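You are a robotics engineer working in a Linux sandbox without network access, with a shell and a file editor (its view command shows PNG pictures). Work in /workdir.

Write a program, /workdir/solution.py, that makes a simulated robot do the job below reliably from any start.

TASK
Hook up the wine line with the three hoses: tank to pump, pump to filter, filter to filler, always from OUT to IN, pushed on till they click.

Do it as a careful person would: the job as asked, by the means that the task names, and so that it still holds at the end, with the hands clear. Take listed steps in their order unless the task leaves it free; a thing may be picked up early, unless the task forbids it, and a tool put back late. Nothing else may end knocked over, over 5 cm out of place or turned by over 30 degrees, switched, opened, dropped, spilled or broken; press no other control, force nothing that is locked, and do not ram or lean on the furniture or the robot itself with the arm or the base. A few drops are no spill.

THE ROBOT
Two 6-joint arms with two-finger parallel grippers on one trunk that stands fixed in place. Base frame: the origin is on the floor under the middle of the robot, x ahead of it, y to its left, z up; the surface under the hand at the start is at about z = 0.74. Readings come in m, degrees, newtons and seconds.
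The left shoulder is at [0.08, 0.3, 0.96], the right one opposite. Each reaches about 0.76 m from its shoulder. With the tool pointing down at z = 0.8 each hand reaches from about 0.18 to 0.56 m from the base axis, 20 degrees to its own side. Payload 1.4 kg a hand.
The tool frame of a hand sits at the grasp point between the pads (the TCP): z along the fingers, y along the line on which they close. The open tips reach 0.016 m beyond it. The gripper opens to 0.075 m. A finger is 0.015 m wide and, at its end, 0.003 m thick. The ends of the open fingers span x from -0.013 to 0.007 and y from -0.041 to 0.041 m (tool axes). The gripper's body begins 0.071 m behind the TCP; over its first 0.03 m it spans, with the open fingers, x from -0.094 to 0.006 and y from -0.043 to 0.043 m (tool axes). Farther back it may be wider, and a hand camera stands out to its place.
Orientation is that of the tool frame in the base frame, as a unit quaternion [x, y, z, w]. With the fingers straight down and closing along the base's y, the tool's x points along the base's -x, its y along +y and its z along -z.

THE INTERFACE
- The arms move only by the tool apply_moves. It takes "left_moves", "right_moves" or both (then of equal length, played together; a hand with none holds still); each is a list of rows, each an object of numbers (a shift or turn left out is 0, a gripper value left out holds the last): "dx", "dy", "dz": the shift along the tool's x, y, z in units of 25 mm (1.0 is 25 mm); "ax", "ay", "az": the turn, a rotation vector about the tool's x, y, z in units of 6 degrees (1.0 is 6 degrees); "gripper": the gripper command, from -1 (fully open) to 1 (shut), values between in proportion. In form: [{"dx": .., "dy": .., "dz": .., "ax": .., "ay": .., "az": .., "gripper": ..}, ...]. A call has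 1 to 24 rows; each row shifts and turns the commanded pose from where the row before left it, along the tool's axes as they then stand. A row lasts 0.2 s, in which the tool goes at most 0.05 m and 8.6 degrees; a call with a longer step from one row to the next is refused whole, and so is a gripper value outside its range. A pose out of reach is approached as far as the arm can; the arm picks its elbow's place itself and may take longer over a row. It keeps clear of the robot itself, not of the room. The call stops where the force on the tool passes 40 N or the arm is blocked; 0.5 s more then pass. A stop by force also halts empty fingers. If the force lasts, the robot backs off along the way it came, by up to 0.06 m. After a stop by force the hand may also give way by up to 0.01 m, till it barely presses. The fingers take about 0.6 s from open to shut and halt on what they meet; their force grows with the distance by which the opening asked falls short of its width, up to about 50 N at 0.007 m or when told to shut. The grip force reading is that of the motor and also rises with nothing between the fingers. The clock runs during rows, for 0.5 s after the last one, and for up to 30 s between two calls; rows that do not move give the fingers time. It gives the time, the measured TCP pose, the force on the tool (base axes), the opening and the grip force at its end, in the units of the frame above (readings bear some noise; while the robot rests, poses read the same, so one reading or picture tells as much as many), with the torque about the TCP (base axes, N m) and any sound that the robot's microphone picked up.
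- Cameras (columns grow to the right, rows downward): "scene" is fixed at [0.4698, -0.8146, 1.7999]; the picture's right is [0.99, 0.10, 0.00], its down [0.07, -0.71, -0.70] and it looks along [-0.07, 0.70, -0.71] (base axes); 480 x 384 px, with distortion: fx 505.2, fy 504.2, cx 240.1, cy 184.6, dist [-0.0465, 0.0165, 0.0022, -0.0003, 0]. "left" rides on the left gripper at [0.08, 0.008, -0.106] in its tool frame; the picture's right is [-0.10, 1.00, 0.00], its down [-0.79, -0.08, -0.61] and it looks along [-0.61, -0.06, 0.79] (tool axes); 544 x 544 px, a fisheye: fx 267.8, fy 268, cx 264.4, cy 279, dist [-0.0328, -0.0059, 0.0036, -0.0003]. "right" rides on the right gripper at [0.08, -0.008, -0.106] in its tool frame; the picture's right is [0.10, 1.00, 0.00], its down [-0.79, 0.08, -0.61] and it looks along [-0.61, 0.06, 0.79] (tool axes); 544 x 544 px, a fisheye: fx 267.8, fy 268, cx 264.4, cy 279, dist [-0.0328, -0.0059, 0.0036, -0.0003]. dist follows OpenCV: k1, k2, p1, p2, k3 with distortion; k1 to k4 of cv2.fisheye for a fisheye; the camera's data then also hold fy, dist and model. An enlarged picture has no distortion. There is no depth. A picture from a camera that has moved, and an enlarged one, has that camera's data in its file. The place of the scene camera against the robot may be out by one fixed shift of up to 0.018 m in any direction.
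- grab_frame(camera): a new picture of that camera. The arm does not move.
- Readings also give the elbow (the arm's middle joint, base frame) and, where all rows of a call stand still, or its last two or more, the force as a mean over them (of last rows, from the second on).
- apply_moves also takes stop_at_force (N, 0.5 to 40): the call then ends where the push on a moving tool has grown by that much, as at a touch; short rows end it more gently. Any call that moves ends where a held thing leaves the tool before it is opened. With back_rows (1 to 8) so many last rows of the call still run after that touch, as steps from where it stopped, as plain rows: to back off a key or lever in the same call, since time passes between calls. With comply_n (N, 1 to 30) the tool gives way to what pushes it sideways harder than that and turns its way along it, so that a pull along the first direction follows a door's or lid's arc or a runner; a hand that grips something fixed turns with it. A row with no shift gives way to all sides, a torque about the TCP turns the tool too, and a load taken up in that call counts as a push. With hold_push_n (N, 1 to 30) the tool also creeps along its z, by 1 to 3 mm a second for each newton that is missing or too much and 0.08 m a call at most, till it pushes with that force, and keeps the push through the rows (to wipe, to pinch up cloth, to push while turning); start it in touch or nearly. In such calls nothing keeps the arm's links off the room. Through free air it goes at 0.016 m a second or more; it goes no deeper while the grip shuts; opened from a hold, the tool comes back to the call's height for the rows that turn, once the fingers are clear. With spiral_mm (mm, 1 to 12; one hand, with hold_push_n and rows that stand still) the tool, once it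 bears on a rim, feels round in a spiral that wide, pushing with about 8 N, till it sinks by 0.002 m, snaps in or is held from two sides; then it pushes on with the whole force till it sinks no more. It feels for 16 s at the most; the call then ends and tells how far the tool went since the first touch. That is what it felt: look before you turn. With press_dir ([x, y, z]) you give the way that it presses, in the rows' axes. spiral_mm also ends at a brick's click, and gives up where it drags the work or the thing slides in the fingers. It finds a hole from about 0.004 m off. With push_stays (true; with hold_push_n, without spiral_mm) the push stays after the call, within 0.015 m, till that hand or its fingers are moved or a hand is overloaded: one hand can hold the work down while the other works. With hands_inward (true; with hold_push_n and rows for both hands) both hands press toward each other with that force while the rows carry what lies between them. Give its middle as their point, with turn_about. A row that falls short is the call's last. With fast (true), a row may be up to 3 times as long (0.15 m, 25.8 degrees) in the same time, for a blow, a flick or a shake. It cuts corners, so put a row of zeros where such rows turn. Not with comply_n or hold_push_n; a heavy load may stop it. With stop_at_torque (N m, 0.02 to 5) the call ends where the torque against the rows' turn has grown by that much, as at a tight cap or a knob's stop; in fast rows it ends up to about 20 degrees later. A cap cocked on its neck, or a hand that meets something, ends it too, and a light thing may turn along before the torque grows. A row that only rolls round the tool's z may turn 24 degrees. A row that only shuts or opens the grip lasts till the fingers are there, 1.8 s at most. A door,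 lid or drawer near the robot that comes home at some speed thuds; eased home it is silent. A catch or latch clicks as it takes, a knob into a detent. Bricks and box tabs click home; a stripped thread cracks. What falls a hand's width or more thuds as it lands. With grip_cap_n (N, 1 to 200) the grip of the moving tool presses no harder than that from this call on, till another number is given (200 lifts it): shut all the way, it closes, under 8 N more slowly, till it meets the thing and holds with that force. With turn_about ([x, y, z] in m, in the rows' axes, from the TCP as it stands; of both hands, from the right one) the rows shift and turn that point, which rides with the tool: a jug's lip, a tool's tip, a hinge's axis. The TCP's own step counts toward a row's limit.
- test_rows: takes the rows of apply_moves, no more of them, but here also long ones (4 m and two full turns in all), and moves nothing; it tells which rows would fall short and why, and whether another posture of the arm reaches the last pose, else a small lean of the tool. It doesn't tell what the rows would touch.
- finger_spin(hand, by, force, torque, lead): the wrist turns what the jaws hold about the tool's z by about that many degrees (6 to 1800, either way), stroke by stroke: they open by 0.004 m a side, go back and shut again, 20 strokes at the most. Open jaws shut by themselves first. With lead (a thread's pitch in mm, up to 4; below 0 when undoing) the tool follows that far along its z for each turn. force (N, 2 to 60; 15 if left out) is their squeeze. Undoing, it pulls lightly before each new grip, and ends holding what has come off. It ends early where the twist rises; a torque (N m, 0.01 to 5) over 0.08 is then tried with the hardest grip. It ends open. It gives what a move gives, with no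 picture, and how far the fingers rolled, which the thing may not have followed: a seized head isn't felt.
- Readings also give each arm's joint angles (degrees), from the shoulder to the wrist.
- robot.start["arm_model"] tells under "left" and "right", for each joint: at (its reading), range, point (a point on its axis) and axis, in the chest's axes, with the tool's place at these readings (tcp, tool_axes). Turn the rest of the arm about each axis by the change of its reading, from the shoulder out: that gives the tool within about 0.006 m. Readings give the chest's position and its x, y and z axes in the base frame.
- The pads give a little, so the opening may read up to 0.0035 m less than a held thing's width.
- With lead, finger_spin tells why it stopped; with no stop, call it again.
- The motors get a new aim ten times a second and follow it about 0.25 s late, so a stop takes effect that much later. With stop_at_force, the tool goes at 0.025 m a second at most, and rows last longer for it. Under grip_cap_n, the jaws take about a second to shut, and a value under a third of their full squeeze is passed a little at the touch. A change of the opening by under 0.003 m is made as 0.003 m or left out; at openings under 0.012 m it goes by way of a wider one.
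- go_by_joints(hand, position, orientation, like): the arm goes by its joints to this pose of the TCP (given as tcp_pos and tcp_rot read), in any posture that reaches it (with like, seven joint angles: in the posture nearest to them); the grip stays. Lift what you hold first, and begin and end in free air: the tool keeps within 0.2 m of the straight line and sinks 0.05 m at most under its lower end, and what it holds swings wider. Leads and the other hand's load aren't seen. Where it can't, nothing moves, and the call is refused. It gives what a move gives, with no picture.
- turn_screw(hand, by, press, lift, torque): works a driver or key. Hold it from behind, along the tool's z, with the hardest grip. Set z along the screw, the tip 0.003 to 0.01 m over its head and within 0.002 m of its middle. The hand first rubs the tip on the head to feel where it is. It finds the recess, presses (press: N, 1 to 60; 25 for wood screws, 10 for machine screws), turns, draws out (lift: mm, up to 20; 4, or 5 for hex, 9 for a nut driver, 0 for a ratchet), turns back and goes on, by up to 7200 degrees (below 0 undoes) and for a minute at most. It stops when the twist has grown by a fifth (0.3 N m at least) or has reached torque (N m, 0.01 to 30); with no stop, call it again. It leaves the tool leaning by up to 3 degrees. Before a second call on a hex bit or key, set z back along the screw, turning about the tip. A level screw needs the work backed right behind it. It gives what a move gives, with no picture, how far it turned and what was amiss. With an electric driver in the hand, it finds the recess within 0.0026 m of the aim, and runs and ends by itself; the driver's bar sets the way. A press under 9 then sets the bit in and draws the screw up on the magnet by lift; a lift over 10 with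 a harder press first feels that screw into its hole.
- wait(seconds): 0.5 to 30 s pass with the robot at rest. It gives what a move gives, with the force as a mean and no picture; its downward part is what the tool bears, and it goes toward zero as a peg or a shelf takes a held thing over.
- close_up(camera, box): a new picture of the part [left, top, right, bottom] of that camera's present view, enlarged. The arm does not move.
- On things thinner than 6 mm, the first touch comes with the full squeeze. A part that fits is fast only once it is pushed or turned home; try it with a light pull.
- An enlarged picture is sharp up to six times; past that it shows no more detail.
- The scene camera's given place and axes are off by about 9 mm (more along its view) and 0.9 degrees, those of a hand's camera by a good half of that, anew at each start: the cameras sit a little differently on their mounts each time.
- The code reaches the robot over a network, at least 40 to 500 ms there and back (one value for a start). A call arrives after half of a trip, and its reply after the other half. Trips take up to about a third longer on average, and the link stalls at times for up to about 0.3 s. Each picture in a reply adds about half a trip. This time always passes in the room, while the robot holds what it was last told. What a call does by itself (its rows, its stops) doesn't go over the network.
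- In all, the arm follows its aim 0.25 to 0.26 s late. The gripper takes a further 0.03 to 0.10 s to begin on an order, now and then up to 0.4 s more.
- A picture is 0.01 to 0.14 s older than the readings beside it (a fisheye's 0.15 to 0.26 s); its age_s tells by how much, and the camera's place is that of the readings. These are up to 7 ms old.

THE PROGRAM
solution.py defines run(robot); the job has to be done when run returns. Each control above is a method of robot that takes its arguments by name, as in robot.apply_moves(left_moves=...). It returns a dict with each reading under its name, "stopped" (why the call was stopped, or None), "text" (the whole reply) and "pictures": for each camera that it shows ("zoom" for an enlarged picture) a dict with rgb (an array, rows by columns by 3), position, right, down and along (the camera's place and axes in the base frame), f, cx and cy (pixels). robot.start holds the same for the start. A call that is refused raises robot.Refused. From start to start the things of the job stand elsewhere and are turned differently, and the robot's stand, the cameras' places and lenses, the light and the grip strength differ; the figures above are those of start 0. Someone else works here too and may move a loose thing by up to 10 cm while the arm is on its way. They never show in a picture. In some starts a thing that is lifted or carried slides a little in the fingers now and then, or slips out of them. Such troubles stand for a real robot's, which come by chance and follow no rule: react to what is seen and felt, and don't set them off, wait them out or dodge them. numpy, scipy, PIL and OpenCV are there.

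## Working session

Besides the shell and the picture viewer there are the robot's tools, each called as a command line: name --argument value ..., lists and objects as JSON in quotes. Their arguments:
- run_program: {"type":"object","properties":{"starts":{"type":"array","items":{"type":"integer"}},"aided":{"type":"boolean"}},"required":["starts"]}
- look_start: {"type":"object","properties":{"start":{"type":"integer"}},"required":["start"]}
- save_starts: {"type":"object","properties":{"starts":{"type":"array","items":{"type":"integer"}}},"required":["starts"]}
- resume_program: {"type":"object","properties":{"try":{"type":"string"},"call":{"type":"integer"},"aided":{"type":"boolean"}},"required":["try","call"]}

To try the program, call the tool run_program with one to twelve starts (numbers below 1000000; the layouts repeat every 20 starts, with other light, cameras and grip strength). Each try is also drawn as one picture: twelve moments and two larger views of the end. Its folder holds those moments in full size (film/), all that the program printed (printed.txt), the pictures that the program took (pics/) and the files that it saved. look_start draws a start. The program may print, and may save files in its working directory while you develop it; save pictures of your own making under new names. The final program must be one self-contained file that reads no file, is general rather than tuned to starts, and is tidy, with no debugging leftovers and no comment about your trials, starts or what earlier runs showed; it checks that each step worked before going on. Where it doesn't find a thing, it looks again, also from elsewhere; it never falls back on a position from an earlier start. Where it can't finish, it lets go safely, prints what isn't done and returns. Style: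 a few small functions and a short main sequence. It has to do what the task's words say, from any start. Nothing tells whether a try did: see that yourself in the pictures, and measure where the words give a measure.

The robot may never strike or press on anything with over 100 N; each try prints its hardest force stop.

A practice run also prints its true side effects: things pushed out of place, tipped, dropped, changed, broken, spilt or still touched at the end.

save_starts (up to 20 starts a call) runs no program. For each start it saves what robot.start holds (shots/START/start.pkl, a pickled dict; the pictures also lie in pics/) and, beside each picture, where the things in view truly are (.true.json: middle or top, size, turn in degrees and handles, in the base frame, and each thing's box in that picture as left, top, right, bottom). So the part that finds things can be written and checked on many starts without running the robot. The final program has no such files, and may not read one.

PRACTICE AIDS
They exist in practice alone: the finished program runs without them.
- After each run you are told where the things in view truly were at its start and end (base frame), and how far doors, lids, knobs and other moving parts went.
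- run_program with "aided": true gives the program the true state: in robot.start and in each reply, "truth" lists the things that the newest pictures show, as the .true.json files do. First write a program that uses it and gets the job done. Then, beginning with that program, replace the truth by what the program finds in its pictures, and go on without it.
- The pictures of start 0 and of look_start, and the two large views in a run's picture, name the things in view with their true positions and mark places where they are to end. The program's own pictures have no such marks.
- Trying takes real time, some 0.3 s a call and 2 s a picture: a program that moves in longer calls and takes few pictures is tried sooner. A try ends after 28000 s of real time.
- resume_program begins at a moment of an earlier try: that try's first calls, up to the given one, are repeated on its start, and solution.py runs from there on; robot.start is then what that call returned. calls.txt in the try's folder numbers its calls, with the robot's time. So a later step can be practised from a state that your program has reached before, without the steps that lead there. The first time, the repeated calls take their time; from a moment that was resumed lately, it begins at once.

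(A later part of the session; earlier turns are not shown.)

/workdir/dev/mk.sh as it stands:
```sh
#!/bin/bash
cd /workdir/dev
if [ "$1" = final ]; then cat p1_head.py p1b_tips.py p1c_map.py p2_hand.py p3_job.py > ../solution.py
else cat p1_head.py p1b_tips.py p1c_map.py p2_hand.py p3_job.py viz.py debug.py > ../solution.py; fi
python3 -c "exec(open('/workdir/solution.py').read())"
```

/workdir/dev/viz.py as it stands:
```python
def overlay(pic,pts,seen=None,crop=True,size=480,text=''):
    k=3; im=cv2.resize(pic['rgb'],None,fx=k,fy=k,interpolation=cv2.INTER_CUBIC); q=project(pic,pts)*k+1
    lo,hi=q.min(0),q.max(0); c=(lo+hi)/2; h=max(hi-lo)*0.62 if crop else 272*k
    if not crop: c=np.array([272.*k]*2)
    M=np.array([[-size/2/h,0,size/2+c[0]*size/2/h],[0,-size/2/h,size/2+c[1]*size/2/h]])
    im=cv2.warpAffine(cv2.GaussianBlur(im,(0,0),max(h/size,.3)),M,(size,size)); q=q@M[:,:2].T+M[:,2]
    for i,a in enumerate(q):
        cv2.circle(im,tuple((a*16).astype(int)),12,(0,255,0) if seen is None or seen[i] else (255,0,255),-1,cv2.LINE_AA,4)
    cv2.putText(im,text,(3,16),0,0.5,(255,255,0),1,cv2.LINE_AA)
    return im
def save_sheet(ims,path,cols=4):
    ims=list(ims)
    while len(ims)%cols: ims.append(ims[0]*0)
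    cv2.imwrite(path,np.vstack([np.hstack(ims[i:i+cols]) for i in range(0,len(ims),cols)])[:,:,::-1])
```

```bash
cd /workdir; cat dev/p3_job.py
```

```text
def take_turn(hands, y):
    """The hand on the side of y; the other one gets out of its way."""
    hand, other = hands if y > 0 else hands[::-1]
    other.park()
    return hand


# ---------------------------------------------------------------- the grip

GRIP_TILT, GRIP_POINT, GRIP_OPENING = 45, np.array([-25, 0, -7]) * MM, 0.033
HAND_OUTLINE = np.array([(x, side * y, z) for x, y, z in ((-94, 43, -71), (-13, 22, 16), (85, 15, -106))
                         for side in (-1, 1)]) * MM
STAND_FRONT, STAND_TOP = 0.195, 0.866  # the robot's own stand, as it bounds that outline


def gripping(coupling, offset=0.0, tilt=GRIP_TILT):
    """The pose of the tool that holds a coupling, or stands off from it by an offset in the coupling's axes."""
    rot = coupling[1] @ tool_rot(tilt)
    return place(coupling, GRIP_POINT + offset) - rot @ FINGERTIP, rot


def room(tool, ports):
    """The room to spare for a hand at this pose: to the machines, what is plugged on them, and the robot's stand."""
    x, _, z = place(tool, HAND_OUTLINE).T
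    faces = [port.place[0] - 0.028 - 0.045 * (port.filled and abs(port.place[1] - tool[0][1]) < 0.045) for port in ports]
    return min(min(faces) - x.max(), x[z < STAND_TOP].min() - STAND_FRONT)


# ---------------------------------------------------------------- finding the machines and the hoses

class Port:
    """front: the machine's name and its ports from left to right. centre: the origin of that front."""

    def __init__(self, front, word, centre):
        self.front, self.word, self.centre = front, word, centre
        self.offset = port_offsets(front[1])[word] * MM * Y
        self.place = centre + self.offset
        self.filled, self.clicked, self.depth = False, False, None

    def __str__(self):
        return f"{self.front[0]} {self.word}"


def search_fronts(pic, fronts, near, half_width, half_depth):
    """For each machine that shows near a point: the share of its edges that fit, its front and its pose."""
    matches = match_fronts(pic, fronts, (near, np.eye(3)), spaced(half_depth, 0.012), spaced(6, 3), half_width, 0.06, MM)
    found = {}
    for front, (score, pose) in sorted(matches.items(), key=lambda match: -match[1][0]):
        if score > 0.5 and front[0] not in found and all(np.linalg.norm(pose[0] - f[2][0]) > 0.08 for f in found.values()):
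            pose, count = fit_front(pic, front, pose, 0.012, 3)
            pose, count = fit_front(pic, front, pose, 0.004, 3)
            found[front[0]] = count / len(front_edges(*front)[0]), front, pose
    return found


def find_ports(hands):
    """Read the machines' labels, from more than one place if need be."""
    fronts = [(name, words) for name in PORT_WORDS for words in permutations(PORT_WORDS[name])]
    known = {}
    for views, y in enumerate((0.2, -0.2, 0.35, -0.35, 0.05, -0.05)):
        hand = take_turn(hands, y)
        hand.open(0.075)
        hand.move((np.array([0.34, y, TABLE + 0.21]), tool_rot(GRIP_TILT)))
        for aside in (0.13, -0.13):
            near = np.array([0.55, y + aside, TABLE + PORT_HEIGHT * MM])
            for name, (share, front, pose) in search_fronts(hand.look(near + 0.03 * Z, 0.17), fronts, near, 0.16, 0.12).items():
                if share > known.get(name, (0.9,))[0]:
                    upright = hand.pose[0] + within(pose, pose[0] - hand.pose[0] + pose[0])
                    known[name] = share, front, np.array([*upright[:2], near[2]])
        if len(known) == len(PORT_WORDS):
            return {(name, word): Port(front, word, centre) for name, (_, front, centre) in known.items() for word in front[1]}
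    raise Trouble("cannot find " + ", ".join(set(PORT_WORDS) - set(known)))


def view_from_above(hands, link, aside):
    """Pictures of the table before a link's machines, with the camera put in place by one machine's front."""
    middle = (link[0].centre + link[1].centre) / 2 + aside * Y
    hand = take_turn(hands, middle[1])
    hand.move((np.array([0.32 + (middle[0] - 0.5) / 2, middle[1], TABLE + 0.29]), tool_rot(10)))
    hand.open(0)
    fits = [(*fit, port) for port in link
            for fit in search_fronts(hand.look(port.centre + 0.02 * Z, 0.12), [port.front], port.centre, 0.06, 0.04).values()]
    if not fits or max(fit[0] for fit in fits) < 0.6:
        raise Trouble("no machine shows from above")
    _, _, seen, port = max(fits, key=lambda fit: fit[0])
    pics = [hand.look(np.array([0.33, middle[1] + y, TABLE]), 0.24) for y in (0.27, 0, -0.27)]
    return [dict(pic, position=port.centre + within(seen, pic["position"]),
                 **{axis: pic[axis] @ seen[1] for axis in ("right", "down", "along")}) for pic in pics]


def lying(point, degrees, ahead):
    """The pose of a coupling on the table whose mouth is so far ahead of a point (x, y)."""
    rot = turn(degrees * Z)
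    return np.array([*point, TABLE + PROFILE[0, 1]]) + rot @ X * ahead, rot


class Overview:
    """The loose couplings, then the one that is plugged in on this link, if any; and which share a hose."""

    def __init__(self, pics, link, ports):
        self.ports, self.eye = ports, pics[0]["position"]
        self.blue, self.white = table_map(pics)
        plugs = {port: self.shadow(port.place - (NUT_DEPTH * MM + LENGTH / 2) * X) for port in ports if port.filled}
        self.ends = [(at, degrees) for at, degrees in find_couplings(self.blue, self.white)
                     if all(np.linalg.norm(at - spot) > 0.03 for spot in plugs.values())]
        self.loose = range(len(self.ends))
        self.ends += [(plugs[port], 0.0) for port in link if port.filled]
        raised = 0.03 * (np.arange(len(self.ends)) >= len(self.loose))
        self.hoses = [hoses_from(self.white, end, self.ends, HOSE_LENGTH + raised + more) for end, more in zip(self.ends, raised)]
        costs = np.array([[cost for cost, _ in row] for row in self.hoses])
        self.mates = pair_up(np.minimum(costs, costs.T), tuple(range(len(costs))))[1]

    def shadow(self, point):
        """Where a point above the table shows on the map."""
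        return (self.eye + (point - self.eye) * (MAP_LEVEL - self.eye[2]) / (point[2] - self.eye[2]))[:2]

    def end_for(self, port, other):
        """The free end of the hose on the link's other port, or else the outermost end of a free hose."""
        if other.filled:
            end = self.mates.get(len(self.loose))
        else:
            end = max(self.mates, key=lambda i: (port.place - other.place)[1] * self.ends[i][0][1], default=None)
        if end is None:
            raise Trouble("no coupling for it in sight")
        return Hose(self, end)


class Hose:
    """A loose end on the map: its coupling, the hose behind it, and what else lies about."""

    def __init__(self, view, end):
        self.ports, self.coupling = view.ports, lying(*view.ends[end], LENGTH / 2)
        self.track = view.hoses[end][view.mates[end]][1]
        own = np.zeros(MAP_SIZE, np.uint8)
        for points, width in ((self.track, 15), (place(self.coupling, np.outer([-8, -30], X * MM)), 32)):
            cv2.polylines(own, [((points[:, :2] - MAP_CORNER) / MM)[:, ::-1].round().astype(np.int32)], False, 1, width)
        self.own = np.dstack([view.blue * own, view.white * own]).astype(np.float32)
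        self.others = smooth(np.maximum(view.white, view.blue) * (1 - own), 2)

    def hindrance(self, grip, tilt=GRIP_TILT):
        """How much is in the way of a hand that grips there. Under 1 it is free."""
        fingers = np.array(list(product(range(-36, -9, 4), range(-24, 25, 4), [0]))) * MM
        return (on_map(self.others, place(grip, fingers)).max() / 0.55
                + max(0, -room(gripping(grip, tilt=tilt), self.ports)) / 0.003)

    def way_out(self):
        """Where and with what tilt to take the hose, and how to shift it so that its coupling is free."""
        grips = [self.coupling] + [lying(self.track[i], heading(self.track[i - 2] - self.track[i + 2]), -GRIP_POINT[0])
                                   for i in range(2, 14)]
        shifts = [np.array([x, y, 0]) for x in spaced(0.12, 0.01) for y in spaced(0.07, 0.01) if np.hypot(x, y) > 0.025]
        shift = min(shifts, key=lambda by: np.linalg.norm(by * [1, 1.5, 0]) / 0.05 + sum(
            self.hindrance((self.coupling[0] + by + margin, self.coupling[1])) for margin in 0.012 * np.array([X + Y, -X - Y])))
        _, grip, tilt = min(((self.hindrance(grip, tilt) + 0.08 * i
                              + max(0, -room(gripping((grip[0] + shift, grip[1]), tilt=tilt), self.ports)) / 0.01, grip, tilt)
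                             for i, grip in enumerate(grips) for tilt in (GRIP_TILT, -8)), key=lambda option: option[0])
        return grip, tilt, shift

    def drift(self, pic, point):
        """How far from its place on the map a picture from close by shows the hose round a point."""
        near = np.pad(np.dstack(table_map([pic])).astype(np.float32), ((100, 100), (100, 100), (0, 0)))
        i, j = ((point[:2] - MAP_CORNER) / MM).astype(int) + 100
        stencil = np.pad(self.own, ((100, 100), (100, 100), (0, 0)))[i - 30:i + 61, j - 50:j + 51]
        scores = cv2.matchTemplate(near[i - 60:i + 91, j - 80:j + 81], stencil, cv2.TM_CCORR) / (stencil ** 2).sum()
        offsets = np.dstack(np.indices(scores.shape)) - 30
        best = np.unravel_index((scores - (offsets ** 2).sum(2) / 70 ** 2).argmax(), scores.shape)
        if scores[best] < 0.35:
            raise Trouble("the hose is not where it was")
        return np.array([*offsets[best], 0]) * MM


# ---------------------------------------------------------------- handling a coupling

ENTERED, HOME, BORE = -17.5 * MM, -7 * MM, 0.5 * MM * Z


def see_coupling(pic, guess, offs, off_yaw, off_pitch):
    """The coupling nearest to a guess, looked for ever farther from it."""
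    best = None, 0.5
    for off in offs:
        best = max(best, fit_coupling(pic, guess, off, off_yaw, off_pitch), key=lambda fit: fit[1])
        if best[1] > 0.75:
            break
    if best[0] is None:
        raise Trouble("the coupling is not where it was")
    return best[0]


def pick(hand, coupling):
    """Close in on a coupling by sight and take it; give its pose in the hand."""
    hand.open(GRIP_OPENING)
    for height, offs, off_yaw in ((0.075, (0.012, 0.024), 12), (0.04, (0.008,), 3), (0.023, (0.005,), 2)):
        hand.move(gripping(coupling, height * (Z - X / 4)), 0.03)
        coupling = see_coupling(hand.look(place(coupling, -0.02 * X), 0.025 + offs[-1]), coupling, offs, off_yaw, 4)
    hand.feel(gripping(coupling))
    if (np.abs((hand.pose[0] - gripping(coupling)[0]) @ coupling[1]) > [0.005, 0.005, 0.0035]).any():
        raise Trouble("the fingers do not get round the coupling")
    hand.open(0)
    if abs(hand.width - 2 * PROFILE[0, 1]) > 2.5 * MM:
        raise Trouble("the fingers did not close on the coupling alone")
    return seen_from(hand.pose, coupling)


def draw_clear(hand, hose):
    """Shift a hemmed-in end over the table to where its coupling can be taken."""
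    grip, tilt, shift = hose.way_out()
    hand.open(GRIP_OPENING)
    hand.move(gripping(grip, 0.13 * Z - 0.02 * X, tilt))
    hand.move(gripping(grip, 0.07 * Z, tilt))
    spot = place(grip, GRIP_POINT)
    grip = grip[0] + hose.drift(hand.look(spot + 0.015 * X, 0.08), spot), grip[1]
    hand.move(gripping(grip, 0.025 * Z, tilt), 0.015)
    if not any(hand.feel(gripping(grip, -depth * Z, tilt)) for depth in (0.008, 0.03)):
        raise Trouble("the fingers do not get down to the hose")
    hand.open(0.004)
    hand.shift(0.3 * shift + 0.01 * Z, 0.01)
    hand.shift(0.7 * shift, 0.01)
    hand.shift(-0.005 * Z)
    let_go(hand)


def let_go(hand):
    hand.open(GRIP_OPENING)
    hand.nudge(hand.pose[1][:, 2] * [-0.05, -0.05, 0] + 0.06 * Z, 0.015)


class Docking:
    """A port, and the coupling for it, as a hand's camera sees them."""

    def __init__(self, hand, port):
        self.hand, self.port, self.held = hand, port, None
        hand.move(gripping((port.place, np.eye(3)), np.array([-0.09, 0, 0.05])))
        hand.open(0.075)
        found = search_fronts(hand.look(port.centre + 0.02 * Z, 0.085), [port.front], port.centre, 0.03, 0.025)
        if not found:
            raise Trouble(f"{port} does not show")
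        self.front = found[port.front[0]][2]

    def occupant(self):
        """The pose of the coupling that is on the port, if any, and how far its mouth is from the nipple's foot."""
        guess = place(self.front, self.port.offset + HOME * X), self.front[1]
        pic = self.hand.look(place(guess, -0.015 * X), 0.04)
        coupling, share = fit_coupling(pic, guess, 0.008, 1, 4)
        eye, mouth = (within(self.front, point) - self.port.offset - BORE for point in (pic["position"], coupling[0]))
        if share < 0.6 or np.linalg.norm(mouth[1:]) > 5 * MM:
            return None, -np.inf
        return coupling, (mouth + (mouth - eye) * mouth[2] / (eye[2] - mouth[2]))[0]

    def coupling(self):
        return attached(self.hand.pose, self.held)

    def mouth(self):
        """Where the held coupling's mouth is, from the foot of the nipple."""
        return within(self.front, self.coupling()[0]) - self.port.offset - BORE

    def look(self, off):
        hand = self.hand
        if hand.width < 0.014:
            raise Trouble("the coupling slipped out")
        pic = hand.look(place(self.front, self.port.offset + 0.012 * Z), 0.056)
        front, count = fit_front(pic, self.port.front, self.front, off, 1)
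        if count < 80:
            raise Trouble(f"lost sight of {self.port}")
        self.front = place(front, self.port.offset) - self.front[1] @ self.port.offset, self.front[1]
        self.held = seen_from(hand.pose, see_coupling(pic, self.coupling(), (0.006, 0.012), 1, 8))

    def steer(self, mouth, step=0.015):
        """Bring the mouth to a place before the port, and the coupling in line with the nipple."""
        at, rot = self.coupling()
        spin = self.front[1] @ rot.T
        self.hand.move((at + mouth - self.mouth() - spin @ (at - self.hand.pose[0]), spin @ self.hand.pose[1]), step)

    def check_grip(self):
        body, fingers = within(self.held, HAND_OUTLINE)[[0, 2], 0]
        if body > -6.5 * MM or fingers > -3 * MM:
            raise Trouble("the coupling has slid too far in the fingers")

    def carry(self):
        back = min(0, -0.075 - self.mouth()[0])
        self.hand.shift(np.array([back / 2, 0, 0.015]), 0.01)
        self.hand.shift(np.array([back / 2, 0, 0.05]))
        self.steer(np.array([-0.075, 0, 0.022]), 0.025)
        self.steer(np.array([-0.055, 0, 0]))
        self.look(0.012)

    def line_up(self):
        for stand_off in (0.035, 0.027, 0.025, 0.023, 0.022):
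            self.check_grip()
            self.steer(-stand_off * X)
            self.look(0.006)
            if stand_off < 0.03 and np.linalg.norm(self.mouth()[1:]) < 1 * MM:
                return

    def entered(self):
        return self.mouth()[0] > ENTERED and np.linalg.norm(self.mouth()[1:]) < 2 * MM

    def enter(self):
        """Slide the coupling onto the nipple; where it bears on the rim, feel round for the bore."""
        self.hand.nudge(self.front[1] @ (-0.0135 * X - self.mouth()), 0.002)
        self.look(0.006)
        if not self.entered():
            self.hand.play([STILL] * 4, hold_push_n=8, spiral_mm=2.5, press_dir=(X @ self.hand.pose[1]).tolist())
            self.look(0.006)

    def push(self):
        """Push ever harder, and only along the nipple, till it clicks; then take the load off."""
        hand, aim = self.hand, self.hand.angles
        self.check_grip()
        for _ in range(20):
            if hand.clicked or np.linalg.norm(hand.force) > 34 or self.mouth()[0] > 2 * MM or hand.width < 0.014:
                break
            at, rot = self.coupling()
            aim = hand.press(aim, at, 3.5 * X + (hand.force - 1.5 * Z) * [0, 0.6, 0.6], 0.4 * degrees_of(self.front[1] @ rot.T))
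        for _ in range(4):
            if np.linalg.norm(hand.force) > 6:
                aim = hand.press(aim, self.coupling()[0], 0.75 * hand.force, np.zeros(3))

    def plug(self):
        """Push the held coupling home and let go; without a click, draw it off and begin again."""
        self.hand.clicked = False
        for _ in range(3):
            if not self.entered():
                self.line_up()
                self.enter()
            if self.entered():
                self.push()
            if self.hand.clicked:
                self.port.clicked, self.port.depth = True, None
                return let_go(self.hand)
            self.hand.nudge(self.front[1] @ X * (-0.036 - self.mouth()[0]), 0.003)
            self.look(0.008)
        raise Trouble("no click")


def lay_down(hand, port):
    """Put a coupling that is still in the fingers back on the table, and clear the hand."""
    if 0.003 < hand.width < GRIP_OPENING - 0.005 and hand.pose[0][2] > TABLE + 0.035:
        hand.nudge(min(0, port.place[0] - 0.13 - hand.pose[0][0]) * X, 0.01)
        hand.nudge((TABLE + 0.032 - hand.pose[0][2]) * Z, 0.01)
    let_go(hand)


# ---------------------------------------------------------------- the job

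def fetch(hands, link, port, ports, attempt):
    """Bring the right coupling to an empty port and push it on; one that is hemmed in is only drawn clear."""
    pics = view_from_above(hands, link, (0, 0.04, -0.04)[attempt % 3])
    hose = Overview(pics, link, ports).end_for(port, link[port is link[0]])
    hand = take_turn(hands, hose.coupling[0][1] + port.place[1])
    try:
        if hose.hindrance(hose.coupling) > (1, 1, 2.5, -1)[attempt % 4]:
            return draw_clear(hand, hose)
        docking = Docking(hand, port)
        docking.held = pick(hand, hose.coupling)
        docking.carry()
        docking.plug()
    except Trouble:
        lay_down(hand, port)
        raise


def push_home(docking, coupling):
    """Take hold again of a coupling that is only half on."""
    try:
        docking.held = pick(docking.hand, coupling)
        docking.look(0.012)
        docking.plug()
    except Trouble:
        lay_down(docking.hand, docking.port)
        raise


def hook_up(hands, link, port, ports):
    """Work at a port till its coupling has clicked and is seen to sit there; tell whether it did from the first."""
    for attempt in range(13):
        try:
            docking = Docking(take_turn(hands, port.place[1]), port)
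            coupling, depth = docking.occupant()
            port.filled = port.clicked = port.clicked and depth > (port.depth or HOME - 2 * MM) - 2 * MM
            if port.filled:
                port.depth = port.depth or depth
                return attempt == 0
            if coupling:
                push_home(docking, coupling)
            else:
                fetch(hands, link, port, ports, attempt)
        except Trouble as trouble:
            print(f"{port}: {trouble}")
    raise Trouble(f"{port} could not be hooked up")


def run(robot):
    hands, ports = (Hand(robot, "left"), Hand(robot, "right")), {}
    try:
        for hand in hands:
            hand.find_own_fingertips()
        ports = find_ports(hands)
        links = [(ports[source, "OUT"], ports[sink, "IN"]) for source, sink in LINE]
        for _ in range(3):
            if all([hook_up(hands, link, port, ports.values()) for link in links for port in link]):
                break
        print("The line is hooked up.")
    except Trouble as trouble:
        print(f"Not done: {trouble}. Still open:", ", ".join(str(p) for p in ports.values() if not p.filled) or "all ports")
    for hand in hands:
        hand.park()
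```

```bash
cd /workdir; cat dev/debug.py; cat dev/lg.sh; dev/mk.sh; nproc
```

```text
# ---- development only
import pickle, time
np.set_printoptions(suppress=True, precision=1, linewidth=220)
_IMS, _MAPS, _T = [], [], [0.0]
import builtins
_LOG = open('log.txt', 'w') if __name__ != '__main__' else None
def print(*a):
    builtins.print(*a, file=_LOG, flush=True)
    if not str(a[0]).startswith(('  ', 'view', 'mount', 'ports')): builtins.print(f'[{_T[0]}]', *a)
def _wrap(owner, name, after):
    old = owner[name] if isinstance(owner, dict) else getattr(owner, name)
    def new(*a, **k):
        r = old(*a, **k); after(r, *a, **k); return r
    owner.__setitem__(name, new) if isinstance(owner, dict) else setattr(owner, name, new)
def _played(r, h, rows, **k):
    _T[0] = r['clock']; h.dbg = r
    if (r['stopped'] and 'sank' not in r['stopped'] and not k.get('stop_at_force')) or r.get('heard'): print(f"  ! t={r['clock']} {h.side} stopped={r['stopped']} heard={r.get('heard')} F={r[h.side+'_ft_force']}")
_wrap(Hand, 'play', _played)
_wrap(Hand, 'find_own_fingertips', lambda r, h: print('mount', h.side, h.mount[0] * 1000))
_wrap(globals(), 'find_ports', lambda r, *a: print('ports', {str(p): (p.place * 1000).round().astype(int).tolist()[:2] for p in r.values()}))
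_wrap(globals(), 'search_fronts', lambda r, *a: print('  fronts', [(k, round(float(v[0]), 2), (v[2][0] * 1000).round().astype(int).tolist(), degrees_of(v[2][1]).round(1).tolist()) for k, v in r.items()]))
_LAST = {}
def _fc(r, pic, pose, *a):
    _LAST['share'] = r[1]; pts = place(r[0], coupling_edges(pic, r[0])[0])[::2]
    if _LAST.get('pic') is pic: pts = np.vstack([pts, _LAST['pts']])
    else: print(f'  coupling t={_T[0]}', r[0][0] * 1000, degrees_of(r[0][1]), 'moved', (r[0][0] - pose[0]) * 1000, round(r[1], 2))
    _IMS.append(overlay(pic, pts, crop=False, size=240, text=f'{_T[0]} {r[1]:.2f}'))
_wrap(globals(), 'fit_coupling', _fc)
def _ff(r, pic, front, pose, *a): _LAST.update(pic=pic, n=r[1], rot=degrees_of(pose[1].T @ r[0][1]), pts=place(r[0], front_edges(*front)[0])[::5])
_wrap(globals(), 'fit_front', _ff)
def _dl(r, d, *a):
    h = d.hand
    print(f'  dock t={_T[0]} mouth', d.mouth() * 1000, 'rot', degrees_of(d.front[1].T @ d.coupling()[1]), 'held', (d.held[0] - FINGERTIP) @ tool_rot(45).T * 1000, degrees_of(tool_rot(45) @ d.held[1]), 'n', _LAST['n'], _LAST['rot'], round(_LAST['share'], 2), 'F', np.array(h.dbg.get(h.side + '_mean force') or h.dbg[h.side + '_ft_force']))
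_wrap(Docking, 'look', _dl)
def _tm(r, pics):
    grid = np.dstack([*(np.indices(MAP_SIZE) * MM + MAP_CORNER[:, None, None]), np.full(MAP_SIZE, MAP_LEVEL)])
    rgb, inside = np.full((*MAP_SIZE, 3), 128, np.uint8), np.zeros(MAP_SIZE)
    for pic in pics:
        px = project(pic, grid); m = np.minimum(px, 543 - px).min(2); rgb[m > inside] = sample(pic['rgb'], px)[m > inside]; inside = np.maximum(inside, m)
    _LAST['map'] = rgb; _LAST['pics'] = pics
_wrap(globals(), 'table_map', _tm)
def _ov(r, v, pics, link, ports):
    im = _LAST['map'].copy(); q = lambda p: ((np.asarray(p)[..., :2] - MAP_CORNER) / MM)[..., ::-1].astype(np.int32)
    for i, (at, deg) in enumerate(v.ends):
        cv2.line(im, q(at), q(at + directions(deg) * 0.035), (255, 0, 0) if i in v.loose else (0, 255, 0), 2)
        if v.mates.get(i, -1) > i: cv2.polylines(im, [q(v.hoses[i][v.mates[i]][1])], False, [(255, 0, 255), (0, 160, 0), (0, 0, 0)][i % 3], 2)
    im = cv2.resize(im[::-1, ::-1][50:600, 60:1180], None, fx=0.34, fy=0.34, interpolation=cv2.INTER_AREA); cv2.putText(im, str(_T[0]), (3, 16), 0, 0.5, (255, 255, 0), 1)
    pickle.dump((pics, [str(p) for p in link], [(p.front, p.word, p.centre, p.filled) for p in ports]), open(f'view{len(_MAPS)}.pkl', 'wb')); _MAPS.append(im)
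    print(f'view t={_T[0]}', [(i, (c[0] * 1000).round().astype(int).tolist(), int(c[1]), v.mates.get(i), *sorted(round(min(x[0], 999)) for x in v.hoses[i])[:2]) for i, c in enumerate(v.ends)])
_wrap(Overview, '__init__', _ov)
_wrap(Docking, 'occupant', lambda r, d: print(f'  occupant t={_T[0]} {d.port} depth {r[1] * 1000:.1f} share {_LAST["share"]:.2f}'))
_wrap(Hose, 'way_out', lambda r, h: print('  way_out grip', within(h.coupling, r[0][0]) * 1000, 'tilt', r[1], 'shift', r[2] * 1000))
_wrap(Hose, 'drift', lambda r, h, pic, p: (print('  drift', r * 1000), _IMS.append(overlay(pic, np.c_[h.track[:16], np.full(16, MAP_LEVEL)] + r, crop=False, size=240, text=f'{_T[0]} drift'))))
_wrap(Overview, 'end_for', lambda r, v, port, o: print(f'  end for {port}', r.coupling[0][:2] * 1000, round(heading(r.coupling[1][:, 0])), 'hindrance', round(r.hindrance(r.coupling), 1), 'room', round(room(gripping(r.coupling), v.ports) * 1000)))
_wrap(Hand, 'feel', lambda r, h, pose: print(f'  feel t={_T[0]}', r, 'off by', (h.pose[0] - pose[0]) * 1000, 'F', h.force))
_wrap(Hand, 'open', lambda r, h, w: w < 0.01 and h.pose[0][2] < 0.85 and print('  width', h.width))
_wrap(Hand, 'play', lambda r, h, rows, **k: (k.get('spiral_mm') and print('  spiral', r['stopped']), [print('  reach', l[-110:]) for l in r['text'].split('\n') if 'out of reach' in l]))
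_FS = []
_wrap(Hand, 'press', lambda r, h, *a: _FS.append(h.force.round().astype(int).tolist()))
_wrap(Docking, 'push', lambda r, d: (print(f'  push {d.port} clicked={d.hand.clicked}', str(_FS).replace(' ', '')), _FS.clear()))
_run = run
def run(robot):
    t = time.time()
    try: _run(robot)
    finally:
        print('real', round(time.time() - t))
        for k in range(0, len(_IMS), 40): save_sheet(_IMS[k:k + 40], f'fits{k // 40}.png', 8)
        if _MAPS: save_sheet(_MAPS, 'maps.png', 4)
#!/bin/bash
# compact log
sed -E 's/ +/ /g; s/\[ /[/g; s/ n [0-9]+ \[[^]]*\]//; s/the commanded pose is now the measured one//' /workdir/runs/$1/log.txt | cut -c1-${2:-230}
2
```

run_program --starts '[0,5,13]'

```text
start 0: the program ran to its end; ended at 1342 s after 690 calls; force stops 0; side effects: none; picture: runs/021_start0/film.png
truly, at the start (base frame, m): wine hose middle [0.351, 0.334, 0.746]; hose coupling middle [0.465, 0.394, 0.749], turned -94.0 degrees; hose coupling middle [0.455, 0.225, 0.749], turned -94.0 degrees; wine hose middle [0.302, 0.107, 0.745]; hose coupling middle [0.371, 0.229, 0.749], turned -67.0 degrees; hose coupling middle [0.439, 0.072, 0.749], turned -67.0 degrees; wine hose middle [0.262, -0.163, 0.745]; hose coupling middle [0.37, -0.073, 0.749], turned -87.0 degrees; hose coupling middle [0.377, -0.243, 0.749], turned -87.0 degrees
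truly, at the end (base frame, m): wine hose middle [0.395, 0.325, 0.767]; hose coupling middle [0.484, 0.42, 0.79], turned -90.0 degrees; hose coupling middle [0.485, 0.182, 0.79], turned -89.0 degrees; wine hose middle [0.382, 0.14, 0.766]; hose coupling middle [0.484, 0.248, 0.79], turned -90.0 degrees; hose coupling middle [0.485, 0.028, 0.79], turned -90.0 degrees; wine hose middle [0.377, -0.123, 0.766]; hose coupling middle [0.485, -0.038, 0.79], turned -89.0 degrees; hose coupling middle [0.485, -0.21, 0.79], turned -90.0 degrees
[272.6] PUMP IN: the coupling has slid too far in the fingers
[355.6] PUMP IN: the coupling has slid too far in the fingers
[537.0] PUMP OUT: the coupling has slid too far in the fingers
[668.4] PUMP OUT: the coupling is not where it was
[747.0] PUMP OUT: the coupling is not where it was
[837.1] PUMP OUT: the coupling has slid too far in the fingers
[868.7] PUMP OUT: the coupling is not where it was
[1337.0] The line is hooked up.
[1342.0] real 2075

start 5: the program ran to its end; ended at 1038 s after 638 calls; force stops 0; side effects: none; picture: runs/021_start5/film.png
truly, at the start (base frame, m): wine hose middle [0.361, 0.178, 0.745]; hose coupling middle [0.425, 0.299, 0.749], turned -63.0 degrees; hose coupling middle [0.501, 0.147, 0.749], turned -63.0 degrees; wine hose middle [0.328, -0.023, 0.745]; hose coupling middle [0.389, 0.093, 0.749], turned -60.0 degrees; hose coupling middle [0.474, -0.055, 0.749], turned -60.0 degrees; wine hose middle [0.261, -0.213, 0.745]; hose coupling middle [0.345, -0.101, 0.749], turned -74.0 degrees; hose coupling middle [0.392, -0.265, 0.749], turned -74.0 degrees
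truly, at the end (base frame, m): wine hose middle [0.383, 0.155, 0.768]; hose coupling middle [0.484, 0.27, 0.79], turned -90.0 degrees; hose coupling middle [0.485, 0.032, 0.79], turned -91.0 degrees; wine hose middle [0.383, 0.0, 0.765]; hose coupling middle [0.485, 0.098, 0.79], turned -90.0 degrees; hose coupling middle [0.485, -0.122, 0.79], turned -90.0 degrees; wine hose middle [0.376, -0.273, 0.766]; hose coupling middle [0.484, -0.188, 0.79], turned -89.0 degrees; hose coupling middle [0.484, -0.36, 0.79], turned -91.0 degrees
[499.9] FILTER IN: the coupling has slid too far in the fingers
[578.5] FILTER IN: the coupling has slid too far in the fingers
[697.0] FILTER IN: the coupling has slid too far in the fingers
[770.6] FILTER IN: the coupling has slid too far in the fingers
[1034.7] The line is hooked up.
[1038.2] real 1611

start 13: the program ran to its end; ended at 1077 s after 637 calls; force stops 0; side effects: none; picture: runs/021_start13/film.png
truly, at the start (base frame, m): wine hose middle [0.28, 0.11, 0.745]; hose coupling middle [0.343, 0.235, 0.749], turned -64.0 degrees; hose coupling middle [0.417, 0.082, 0.749], turned -64.0 degrees; wine hose middle [0.294, -0.093, 0.745]; hose coupling middle [0.373, 0.023, 0.749], turned -72.0 degrees; hose coupling middle [0.426, -0.139, 0.749], turned -72.0 degrees; wine hose middle [0.253, -0.318, 0.744]; hose coupling middle [0.33, -0.202, 0.749], turned -71.0 degrees; hose coupling middle [0.386, -0.362, 0.749], turned -71.0 degrees
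truly, at the end (base frame, m): wine hose middle [0.384, 0.152, 0.765]; hose coupling middle [0.484, 0.27, 0.79], turned -90.0 degrees; hose coupling middle [0.485, 0.032, 0.79], turned -91.0 degrees; wine hose middle [0.381, -0.01, 0.766]; hose coupling middle [0.485, 0.098, 0.79], turned -90.0 degrees; hose coupling middle [0.484, -0.122, 0.79], turned -90.0 degrees; wine hose middle [0.376, -0.273, 0.766]; hose coupling middle [0.484, -0.188, 0.79], turned -89.0 degrees; hose coupling middle [0.484, -0.36, 0.79], turned -90.0 degrees
[121.5] TANK OUT: the coupling has slid too far in the fingers
[183.1] TANK OUT: the coupling has slid too far in the fingers
[248.6] TANK OUT: the coupling has slid too far in the fingers
[550.4] PUMP OUT: the coupling has slid too far in the fingers
[601.4] PUMP OUT: the left hand was stopped: stopped in row 5 (left hand): the held thing left the tool; the commanded pose is now the measured one
[744.4] FILTER IN: the right hand was stopped: stopped in row 5 (right hand): the held thing left the tool; the commanded pose is now the measured one
[1073.3] The line is hooked up.
[1077.2] real 1505
```

```bash
cd /workdir; ls runs | tail -5; dev/lg.sh 021_start0 220 | grep -v "^ fronts\|^ coupling\|^view\|-inf"
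```

```text
019_start0
020_start1
021_start0
021_start13
021_start5
mount left [71.2 7.1 -99.9]
mount right [80.2 -8.7 -111.2]
ports {'TANK OUT': [521, 426], 'PUMP OUT': [517, 246], 'PUMP IN': [517, 180], 'FILTER IN': [521, 36], 'FILTER OUT': [521, -30], 'FILLER IN': [514, -211]}
 end for TANK OUT [499. 398.7] -4 hindrance 1.0 room -3
 feel t=128.4 False off by [0.9 1.2 0.6] F [-1.9 -0.4 2.7]
 width 0.0172
 dock t=137.8 mouth [-54.4 1.9 -0.5] rot [-0.2 -0.9 0.3] held [25.8 -0.1 7.3] [-0.2 -0.2 0.3] 0.71 F [-1.5 -0.1 2. ]
 dock t=140.8 mouth [-31.7 0.4 2. ] rot [0.3 -0.5 0. ] held [25.9 -0.3 7.4] [-0.2 -0.3 0.2] 0.71 F [-4. -0.5 1.7]
 dock t=143.7 mouth [-27.1 1.1 -0.3] rot [0. 0.2 -0.1] held [26.1 0.1 7.4] [-0.2 -0.4 0.3] 0.67 F [-3.5 -1.1 1.4]
 dock t=146.6 mouth [-27.1 -0.4 -1.2] rot [-0.1 0.4 0.1] held [25.9 0.1 7.1] [-0.2 -0.2 0.3] 0.74 F [-2.5 -0. 1.7]
 dock t=149.5 mouth [-22.9 0.7 0.1] rot [0. -0.1 0.2] held [25.9 0. 7.4] [-0.2 -0.3 0.3] 0.7 F [-3.3 -1.1 1.7]
 dock t=153.2 mouth [-15.2 0.1 -0.1] rot [-0. 0.1 -0.1] held [25.8 -0.1 7.4] [-0.2 -0.3 0.2] 0.76 F [-9.8 -1.6 6.8]
 ! t=175.9 left stopped=None heard=snap F=[-23.0, -1.0, -7.5]
 push TANK OUT clicked=True [[-8,-1,-2],[-10,0,-1],[-4,4,-2],[-13,-3,0],[-17,0,1],[-18,1,0],[-20,-1,1],[-22,2,-1],[-17,1,-3],[-24,-2,-8],[0,0,1]]
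 occupant t=187.9 TANK OUT depth -6.8 share 0.87
 end for PUMP IN [484.8 217.4] -8 hindrance 0.1 room 10
 feel t=234.8 True off by [0.3 -0.2 1.3] F [-1.9 0.5 1.9]
 width 0.0168
 dock t=244.0 mouth [-56.9 6.5 -2.9] rot [0.4 0.6 0.5] held [26.8 -0.3 6.2] [-0.1 0.1 0. ] 0.64 F [-3.8 1.1 1.6]
 dock t=247.1 mouth [-33.3 -1.3 2.8] rot [-0.5 -0.4 0.2] held [26.7 -0. 6.4] [-0.1 0. 0.1] 0.66 F [-3.5 1.1 1.4]
 dock t=249.9 mouth [-26.1 0.3 0.2] rot [-0. -0.1 0. ] held [26.7 -0.1 6.1] [-0.1 0.1 0. ] 0.63 F [-3.5 0.9 1.2]
 dock t=254.1 mouth [-18.9 0.8 -0.6] rot [0.2 1. -0.2] held [25.4 -0.1 6.6] [-0.1 0.6 0. ] 0.63 F [-10.3 1.6 7.5]
 spiral stopped in row 4 (left hand): it sank and bears again, or is held from two sides; 
 dock t=262.4 mouth [-11.9 0.1 0. ] rot [0.8 -0.5 -2.6] held [25.2 0. 9.8] [-0.1 -8.1 -0.2] 0.72 F [-11.7 1. 5.3]
PUMP IN: the coupling has slid too far in the fingers
 end for PUMP IN [413.4 152.8] -36 hindrance 0.3 room 60
 feel t=317.7 False off by [0.1 -0.1 0.1] F [0.1 0.9 2.7]
 width 0.0168
 dock t=327.4 mouth [-55.6 4.5 -2.5] rot [0.4 0.5 0.2] held [27.4 -0.2 6.7] [-0.1 0.2 -0.2] 0.65 F [-2.1 0.8 1.9]
 dock t=330.5 mouth [-32.2 -0.1 2.3] rot [-0.1 -0.5 0.1] held [27.2 -0.3 6.9] [-0.1 0.1 -0.3] 0.65 F [-2.1 0.7 1.6]
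 dock t=333.3 mouth [-27.9 0.1 -0.2] rot [-0.2 0.4 0.3] held [26.1 -0.2 6.5] [-0.1 0.9 -0.3] 0.65 F [-3.9 0.8 1.4]
 dock t=337.5 mouth [-18.2 0.3 -0.5] rot [0.3 -4.1 0.1] held [26. -0.1 8.5] [-0.1 -4.4 -0.1] 0.7 F [-11.3 1.8 8.2]
 spiral stopped in row 4 (left hand): it sank and bears again, or is held from two sides; 
 dock t=345.2 mouth [-15.5 0.1 0.4] rot [1.1 -10.3 -0.9] held [24.4 -0.2 13.2] [-0.2 -15.3 0.1] 0.64 F [-11.9 1.1 7. ]
PUMP IN: the coupling has slid too far in the fingers
 end for PUMP IN [413.4 154.8] -36 hindrance 0.2 room 60
 feel t=396.7 False off by [0.1 1. 0.3] F [-2.1 1. 2.9]
 width 0.0168
 dock t=406.3 mouth [-54.4 7.7 -2.6] rot [0.3 0.6 0.9] held [26.9 -0.2 6.1] [-0.1 0.2 -0.1] 0.64 F [-3.4 0.5 1.9]
 dock t=409.5 mouth [-34.5 -0.5 3.2] rot [-0.1 0.2 0. ] held [25.7 -0.5 6. ] [-0.1 0.9 -0.3] 0.68 F [-1.1 0. 1.3]
 dock t=412.4 mouth [-27.2 0.9 -0.9] rot [0.1 0.2 -0.2] held [25.9 0. 6.1] [-0.1 0.8 -0. ] 0.66 F [-2.4 0.4 2.1]
 dock t=415.3 mouth [-23.2 -0.3 0.5] rot [-0.1 -0.7 -0.2] held [26.9 -0.1 6. ] [-0.1 0.2 -0.1] 0.63 F [-2.2 0.6 0.8]
 dock t=419.0 mouth [-15.8 0.1 -0. ] rot [-0. -0. 0.] held [25.8 0.1 6.1] [-0.1 0.7 -0. ] 0.7 F [-8.1 0.9 5.4]
 ! t=442.2 left stopped=None heard=snap F=[-21.1, 1.3, -3.2]
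 push PUMP IN clicked=True [[-6,1,2],[-11,1,-1],[-12,-2,0],[-14,0,-2],[-13,-1,-4],[-17,1,-3],[-17,0,0],[-18,-1,-2],[-24,1,-2],[-22,0,-3],[-22,1,-2],[-7,1,-1],[2,-4,1]]
 occupant t=455.9 PUMP IN depth -6.0 share 0.85
 end for PUMP OUT [401.4 245.7] 24 hindrance 0.9 room 48
 feel t=498.8 False off by [1.8 0.5 1.5] F [-2.4 -0.1 3.8]
 width 0.0165
 dock t=508.2 mouth [-55.3 2.4 -2.4] rot [-0.1 -0.4 -0. ] held [24.1 -0.1 4.9] [0. -0. 0.2] 0.72 F [-4.2 0.9 1.9]
 dock t=511.1 mouth [-31.7 -1. 2.8] rot [-0. -0.6 -0.2] held [24.3 -0.2 5. ] [0. -0.1 0.2] 0.74 F [-4.6 0.4 1.9]
 dock t=513.9 mouth [-27.3 -0.3 0.1] rot [-0. -0. 0.1] held [24.3 -0.3 5.1] [0. -0.1 0.2] 0.75 F [-5.2 0.7 1.6]
 dock t=517.9 mouth [-19.7 -1.8 -1.8] rot [-0.1 -0.8 -0.2] held [24. -0.1 6. ] [0. -2.1 0.2] 0.78 F [-13. 0.5 8.6]
 spiral stopped in row 4 (left hand): it sank and bears again, or is held from two sides; 
 dock t=526.7 mouth [-11.8 0.1 -0. ] rot [0.8 -3.4 -0.7] held [23.4 -0.3 8.7] [0.1 -9.6 0. ] 0.73 F [-12.4 0.7 5.7]
PUMP OUT: the coupling has slid too far in the fingers
 end for PUMP OUT [439. 265.3] 4 hindrance 1.7 room 57
 way_out grip [-77. -0.6 0. ] tilt -8 shift [-20. -20. 0.]
 drift [-16. -1. 0.]
 feel t=569.2 True off by [-0.6 -0.8 10.7] F [2.4 0.2 1.8]
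 width 0.0059
 end for PUMP OUT [412.6 252. ] 12 hindrance 0.2 room 51
 feel t=620.8 True off by [1.7 -0.1 1.1] F [-8.3 -1.3 12.4]
 width 0.0168
 dock t=629.8 mouth [-57. 0.9 -1.7] rot [-0.2 0.4 -0. ] held [24.9 -0.2 5.9] [-0.4 0.1 0. ] 0.7 F [-3.2 0.7 1.7]
 dock t=633.0 mouth [-34. 2. 2.] rot [0.2 -0.4 -0.1] held [24.9 -0.3 6.2] [-0.4 0.1 0. ] 0.72 F [-4. 0.5 1.5]
 dock t=635.9 mouth [-26.2 1. -0.2] rot [0.2 0.2 0. ] held [25.1 -0.1 5.8] [-0.4 0.1 0.1] 0.74 F [-4.2 0.9 1.7]
 dock t=639.8 mouth [-18.8 -0.7 -1.9] rot [0.2 -3.6 -0.4] held [24.7 -0.2 7.8] [-0.3 -4.7 -0.2] 0.72 F [-12.1 0.5 7.9]
 spiral None
PUMP OUT: the coupling is not where it was
 end for PUMP OUT [489. 274.] 0 hindrance 1.8 room 9
 way_out grip [-29. 0.5 0. ] tilt 45 shift [-10. 40. 0.]
 drift [-2. -16. 0.]
 feel t=700.2 False off by [5. -0.5 2. ] F [-1.5 -0.3 4.3]
 feel t=703.4 True off by [14.3 -5.6 18. ] F [-1.3 0.7 -1.3]
 width 0.0168
 end for PUMP OUT [477. 304.] 0 hindrance 0.2 room 21
PUMP OUT: the coupling is not where it was
 end for PUMP OUT [473. 292.7] -4 hindrance 0.7 room 23
 feel t=785.2 False off by [-2.4 -0.2 -2.8] F [-2.6 -0.1 3.5]
 width 0.0168
 dock t=794.4 mouth [-54.7 4.7 -3. ] rot [-0.1 -0. 0.8] held [28.3 -0.2 10.9] [-0.2 -0.6 0.1] 0.63 F [-2.5 -0.7 0.7]
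 dock t=797.2 mouth [-34.3 1.3 2.7] rot [0.2 -0.4 0.2] held [28.2 -0.1 11. ] [-0.2 -0.4 0.1] 0.64 F [-4.5 0.4 1.5]
 dock t=799.9 mouth [-26.8 -0.2 -0.1] rot [0. -0.4 -0.1] held [29.4 -0.3 10.6] [-0.2 -0.8 0.1] 0.64 F [-4.4 0.5 1.4]
 dock t=803.8 mouth [-19.5 -0.8 -2.2] rot [-0. -6.9 -0.2] held [27.8 0.1 14.3] [-0.2 -8.6 0.2] 0.65 F [-10.2 0.4 6. ]
 spiral None
 dock t=822.3 mouth [-1.4 0. -18.9] rot [1.4 4.5 -1.1] held [41.3 -0.4 10.1] [-0.2 -9.6 0.2] 0.52 F [-13.8 1. 2.7]
 dock t=827.3 mouth [-10.8 -0.3 -0.7] rot [1.6 -8.2 -0.9] held [31.5 -0.6 16.7] [-0.2 -15.2 0.1] 0.64 F [5.2 0.3 -8.9]
PUMP OUT: the coupling has slid too far in the fingers
 end for PUMP OUT [469. 262.] 0 hindrance 0.9 room 29
PUMP OUT: the coupling is not where it was
 end for PUMP OUT [469. 263.3] 4 hindrance 0.8 room 27
 way_out grip [0. 0. 0.] tilt 45 shift [-10. -30. 0.]
 drift [-8. -11. 0.]
 feel t=899.0 False off by [2.7 -0.5 2. ] F [-1.7 0.3 4.2]
 feel t=901.7 True off by [7.6 -1.9 16.8] F [-0.5 -0.2 -1.9]
 width 0.0155
 end for PUMP OUT [437. 216.7] -4 hindrance 0.4 room 17
 feel t=951.6 True off by [-0.7 1.5 1. ] F [-1.7 -0.4 3. ]
 width 0.0165
 dock t=960.3 mouth [-56.9 4.1 -2.4] rot [-0. 0.7 -0.1] held [28.3 0. 6.2] [-0.2 0.3 0.1] 0.67 F [-3.3 0.1 1.9]
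 dock t=963.5 mouth [-32.3 1.3 4.3] rot [0.1 -0.5 -0. ] held [28. -0.4 6.2] [-0.2 0.4 -0. ] 0.67 F [-3.4 0.9 1.4]
 dock t=966.5 mouth [-28.5 0.3 -1.5] rot [0.1 0. -0.1] held [28.2 -0.5 6.3] [-0.2 0.3 -0.1] 0.69 F [-3.4 0.9 1.5]
 dock t=969.1 mouth [-23.9 -0.6 0.8] rot [0. -0.3 -0. ] held [28.2 -0.3 6.2] [-0.2 0.4 -0. ] 0.67 F [-3.8 0.9 1.4]
 dock t=972.8 mouth [-15. -0.1 -0.2] rot [-0. 0. 0.2] held [27.9 0. 6.3] [-0.2 0.4 0.1] 0.75 F [-8.3 0.6 5.9]
 ! t=995.6 left stopped=None heard=snap F=[-22.0, 0.6, -2.2]
 push PUMP OUT clicked=True [[-7,-1,2],[-8,1,-1],[-9,-1,-4],[-10,1,-1],[-15,0,-4],[-11,1,0],[-15,-1,2],[-22,1,-2],[-17,0,-5],[-24,2,-4],[-23,0,-2],[-3,-2,-2]]
 occupant t=1007.1 PUMP OUT depth -6.9 share 0.88
 end for FILTER IN [473. 78.7] -4 hindrance 0.2 room 23
 feel t=1049.9 True off by [-0.1 -0.4 1.9] F [-6.2 1.3 9.5]
 width 0.0168
 dock t=1059.0 mouth [-53.7 4.2 0.9] rot [0.3 -0.1 0.3] held [26.1 -0.1 5.6] [0. 0.1 -0. ] 0.69 F [-3.9 3.4 1.6]
 dock t=1062.0 mouth [-33.9 -0.2 1.5] rot [-0. -0.2 0.2] held [26.2 -0.3 5.7] [0. -0. -0.1] 0.64 F [-3.4 3.1 1.1]
 dock t=1064.7 mouth [-28.1 0.1 -0.5] rot [0. 0.4 0.1] held [25.2 -0.1 5.5] [0. 0.6 -0. ] 0.65 F [-3.9 3.2 1.2]
 dock t=1068.7 mouth [-16.6 -0.1 0.1] rot [0.1 0.8 -0.3] held [25.1 -0.1 5.8] [0. 0.5 -0. ] 0.64 F [-7.1 3.7 3.8]
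 ! t=1086.7 left stopped=None heard=snap F=[-17.4, -2.4, -2.0]
 push FILTER IN clicked=True [[-9,1,3],[-9,-2,0],[-14,1,0],[-17,0,0],[-15,-6,-2],[-20,2,-1],[-21,-1,2],[-17,-2,-3],[-8,4,0],[-2,-1,-3]]
 occupant t=1100.0 FILTER IN depth -5.8 share 0.87
 end for FILTER OUT [395. -72.7] 4 hindrance 0.7 room 32
 feel t=1144.1 True off by [-2.1 1.6 1.3] F [-7.3 -2.1 8.7]
 width 0.0165
 dock t=1153.2 mouth [-57.1 3.2 -2.8] rot [0. -0. -0.3] held [27.4 0.1 6.3] [-0.1 -0.2 0.2] 0.67 F [-2.8 -2.3 1.4]
 dock t=1156.3 mouth [-34. 2.1 0.3] rot [0.4 -0.2 -0. ] held [26.9 -0.2 5.9] [-0.1 0.1 0.1] 0.65 F [-4.4 -2.9 1.7]
 dock t=1159.1 mouth [-27.9 0.8 0.3] rot [-0. 0.3 0.1] held [26.4 -0. 6.2] [-0.1 0.4 0.2] 0.71 F [-3.8 -3. 1.5]
 dock t=1163.2 mouth [-16.7 0.2 -0.1] rot [-0.2 0.6 0.3] held [26.4 0.2 6.3] [-0.1 0.3 0.2] 0.67 F [-6.8 -2.9 4.2]
 ! t=1183.0 right stopped=None heard=snap F=[-21.8, 0.0, -3.2]
 push FILTER OUT clicked=True [[-8,0,0],[-6,2,0],[-12,0,0],[-10,4,-2],[-13,1,-1],[-19,-4,-1],[-20,0,0],[-19,1,-3],[-23,-1,-3],[-2,3,-2]]
 occupant t=1194.0 FILTER OUT depth -6.4 share 0.87
 end for FILLER IN [402.8 -256.9] -28 hindrance 0.0 room 53
 feel t=1235.4 True off by [-1.4 -0.6 1.2] F [-2. 0.6 2.5]
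 width 0.0168
 dock t=1244.5 mouth [-55.5 1.9 1.4] rot [0.4 0.3 0.1] held [25.9 -0.2 6.4] [-0.2 0.3 -0.1] 0.69 F [-3.2 -0.2 1.2]
 dock t=1247.6 mouth [-33.3 1.3 1.1] rot [0.1 -0.5 -0.1] held [25.8 -0. 6.7] [-0.2 0.2 -0. ] 0.66 F [-3.7 -0.6 1.6]
 dock t=1250.6 mouth [-26. -0.7 0.5] rot [-0.3 0.1 0.2] held [25.7 -0. 6.9] [-0.2 0.2 -0. ] 0.69 F [-3.6 -0.5 1.4]
 dock t=1254.8 mouth [-14.8 0.1 -0.1] rot [-0.6 0.5 0.1] held [25.7 0.1 6.7] [-0.2 0.2 0.1] 0.66 F [-8.9 -0.8 7. ]
 ! t=1281.7 right stopped=None heard=snap F=[-23.3, -2.1, -5.5]
 push FILLER IN clicked=True [[-4,1,0],[-11,-2,0],[-8,1,1],[-12,1,-5],[-13,1,-3],[-15,-1,-2],[-20,0,2],[-19,0,2],[-18,1,-2],[-20,1,-2],[-15,1,-4],[-20,0,-4],[-23,-2,-6],[-5,2,2]]
 occupant t=1293.5 FILLER IN depth -5.9 share 0.93
 occupant t=1301.9 TANK OUT depth -6.1 share 0.89
 occupant t=1308.3 PUMP IN depth -5.6 share 0.81
 occupant t=1313.5 PUMP OUT depth -6.8 share 0.87
 occupant t=1320.0 FILTER IN depth -5.9 share 0.85
 occupant t=1331.0 FILTER OUT depth -5.9 share 0.88
 occupant t=1337.0 FILLER IN depth -6.2 share 0.89
The line is hooked up.
real 2075
```

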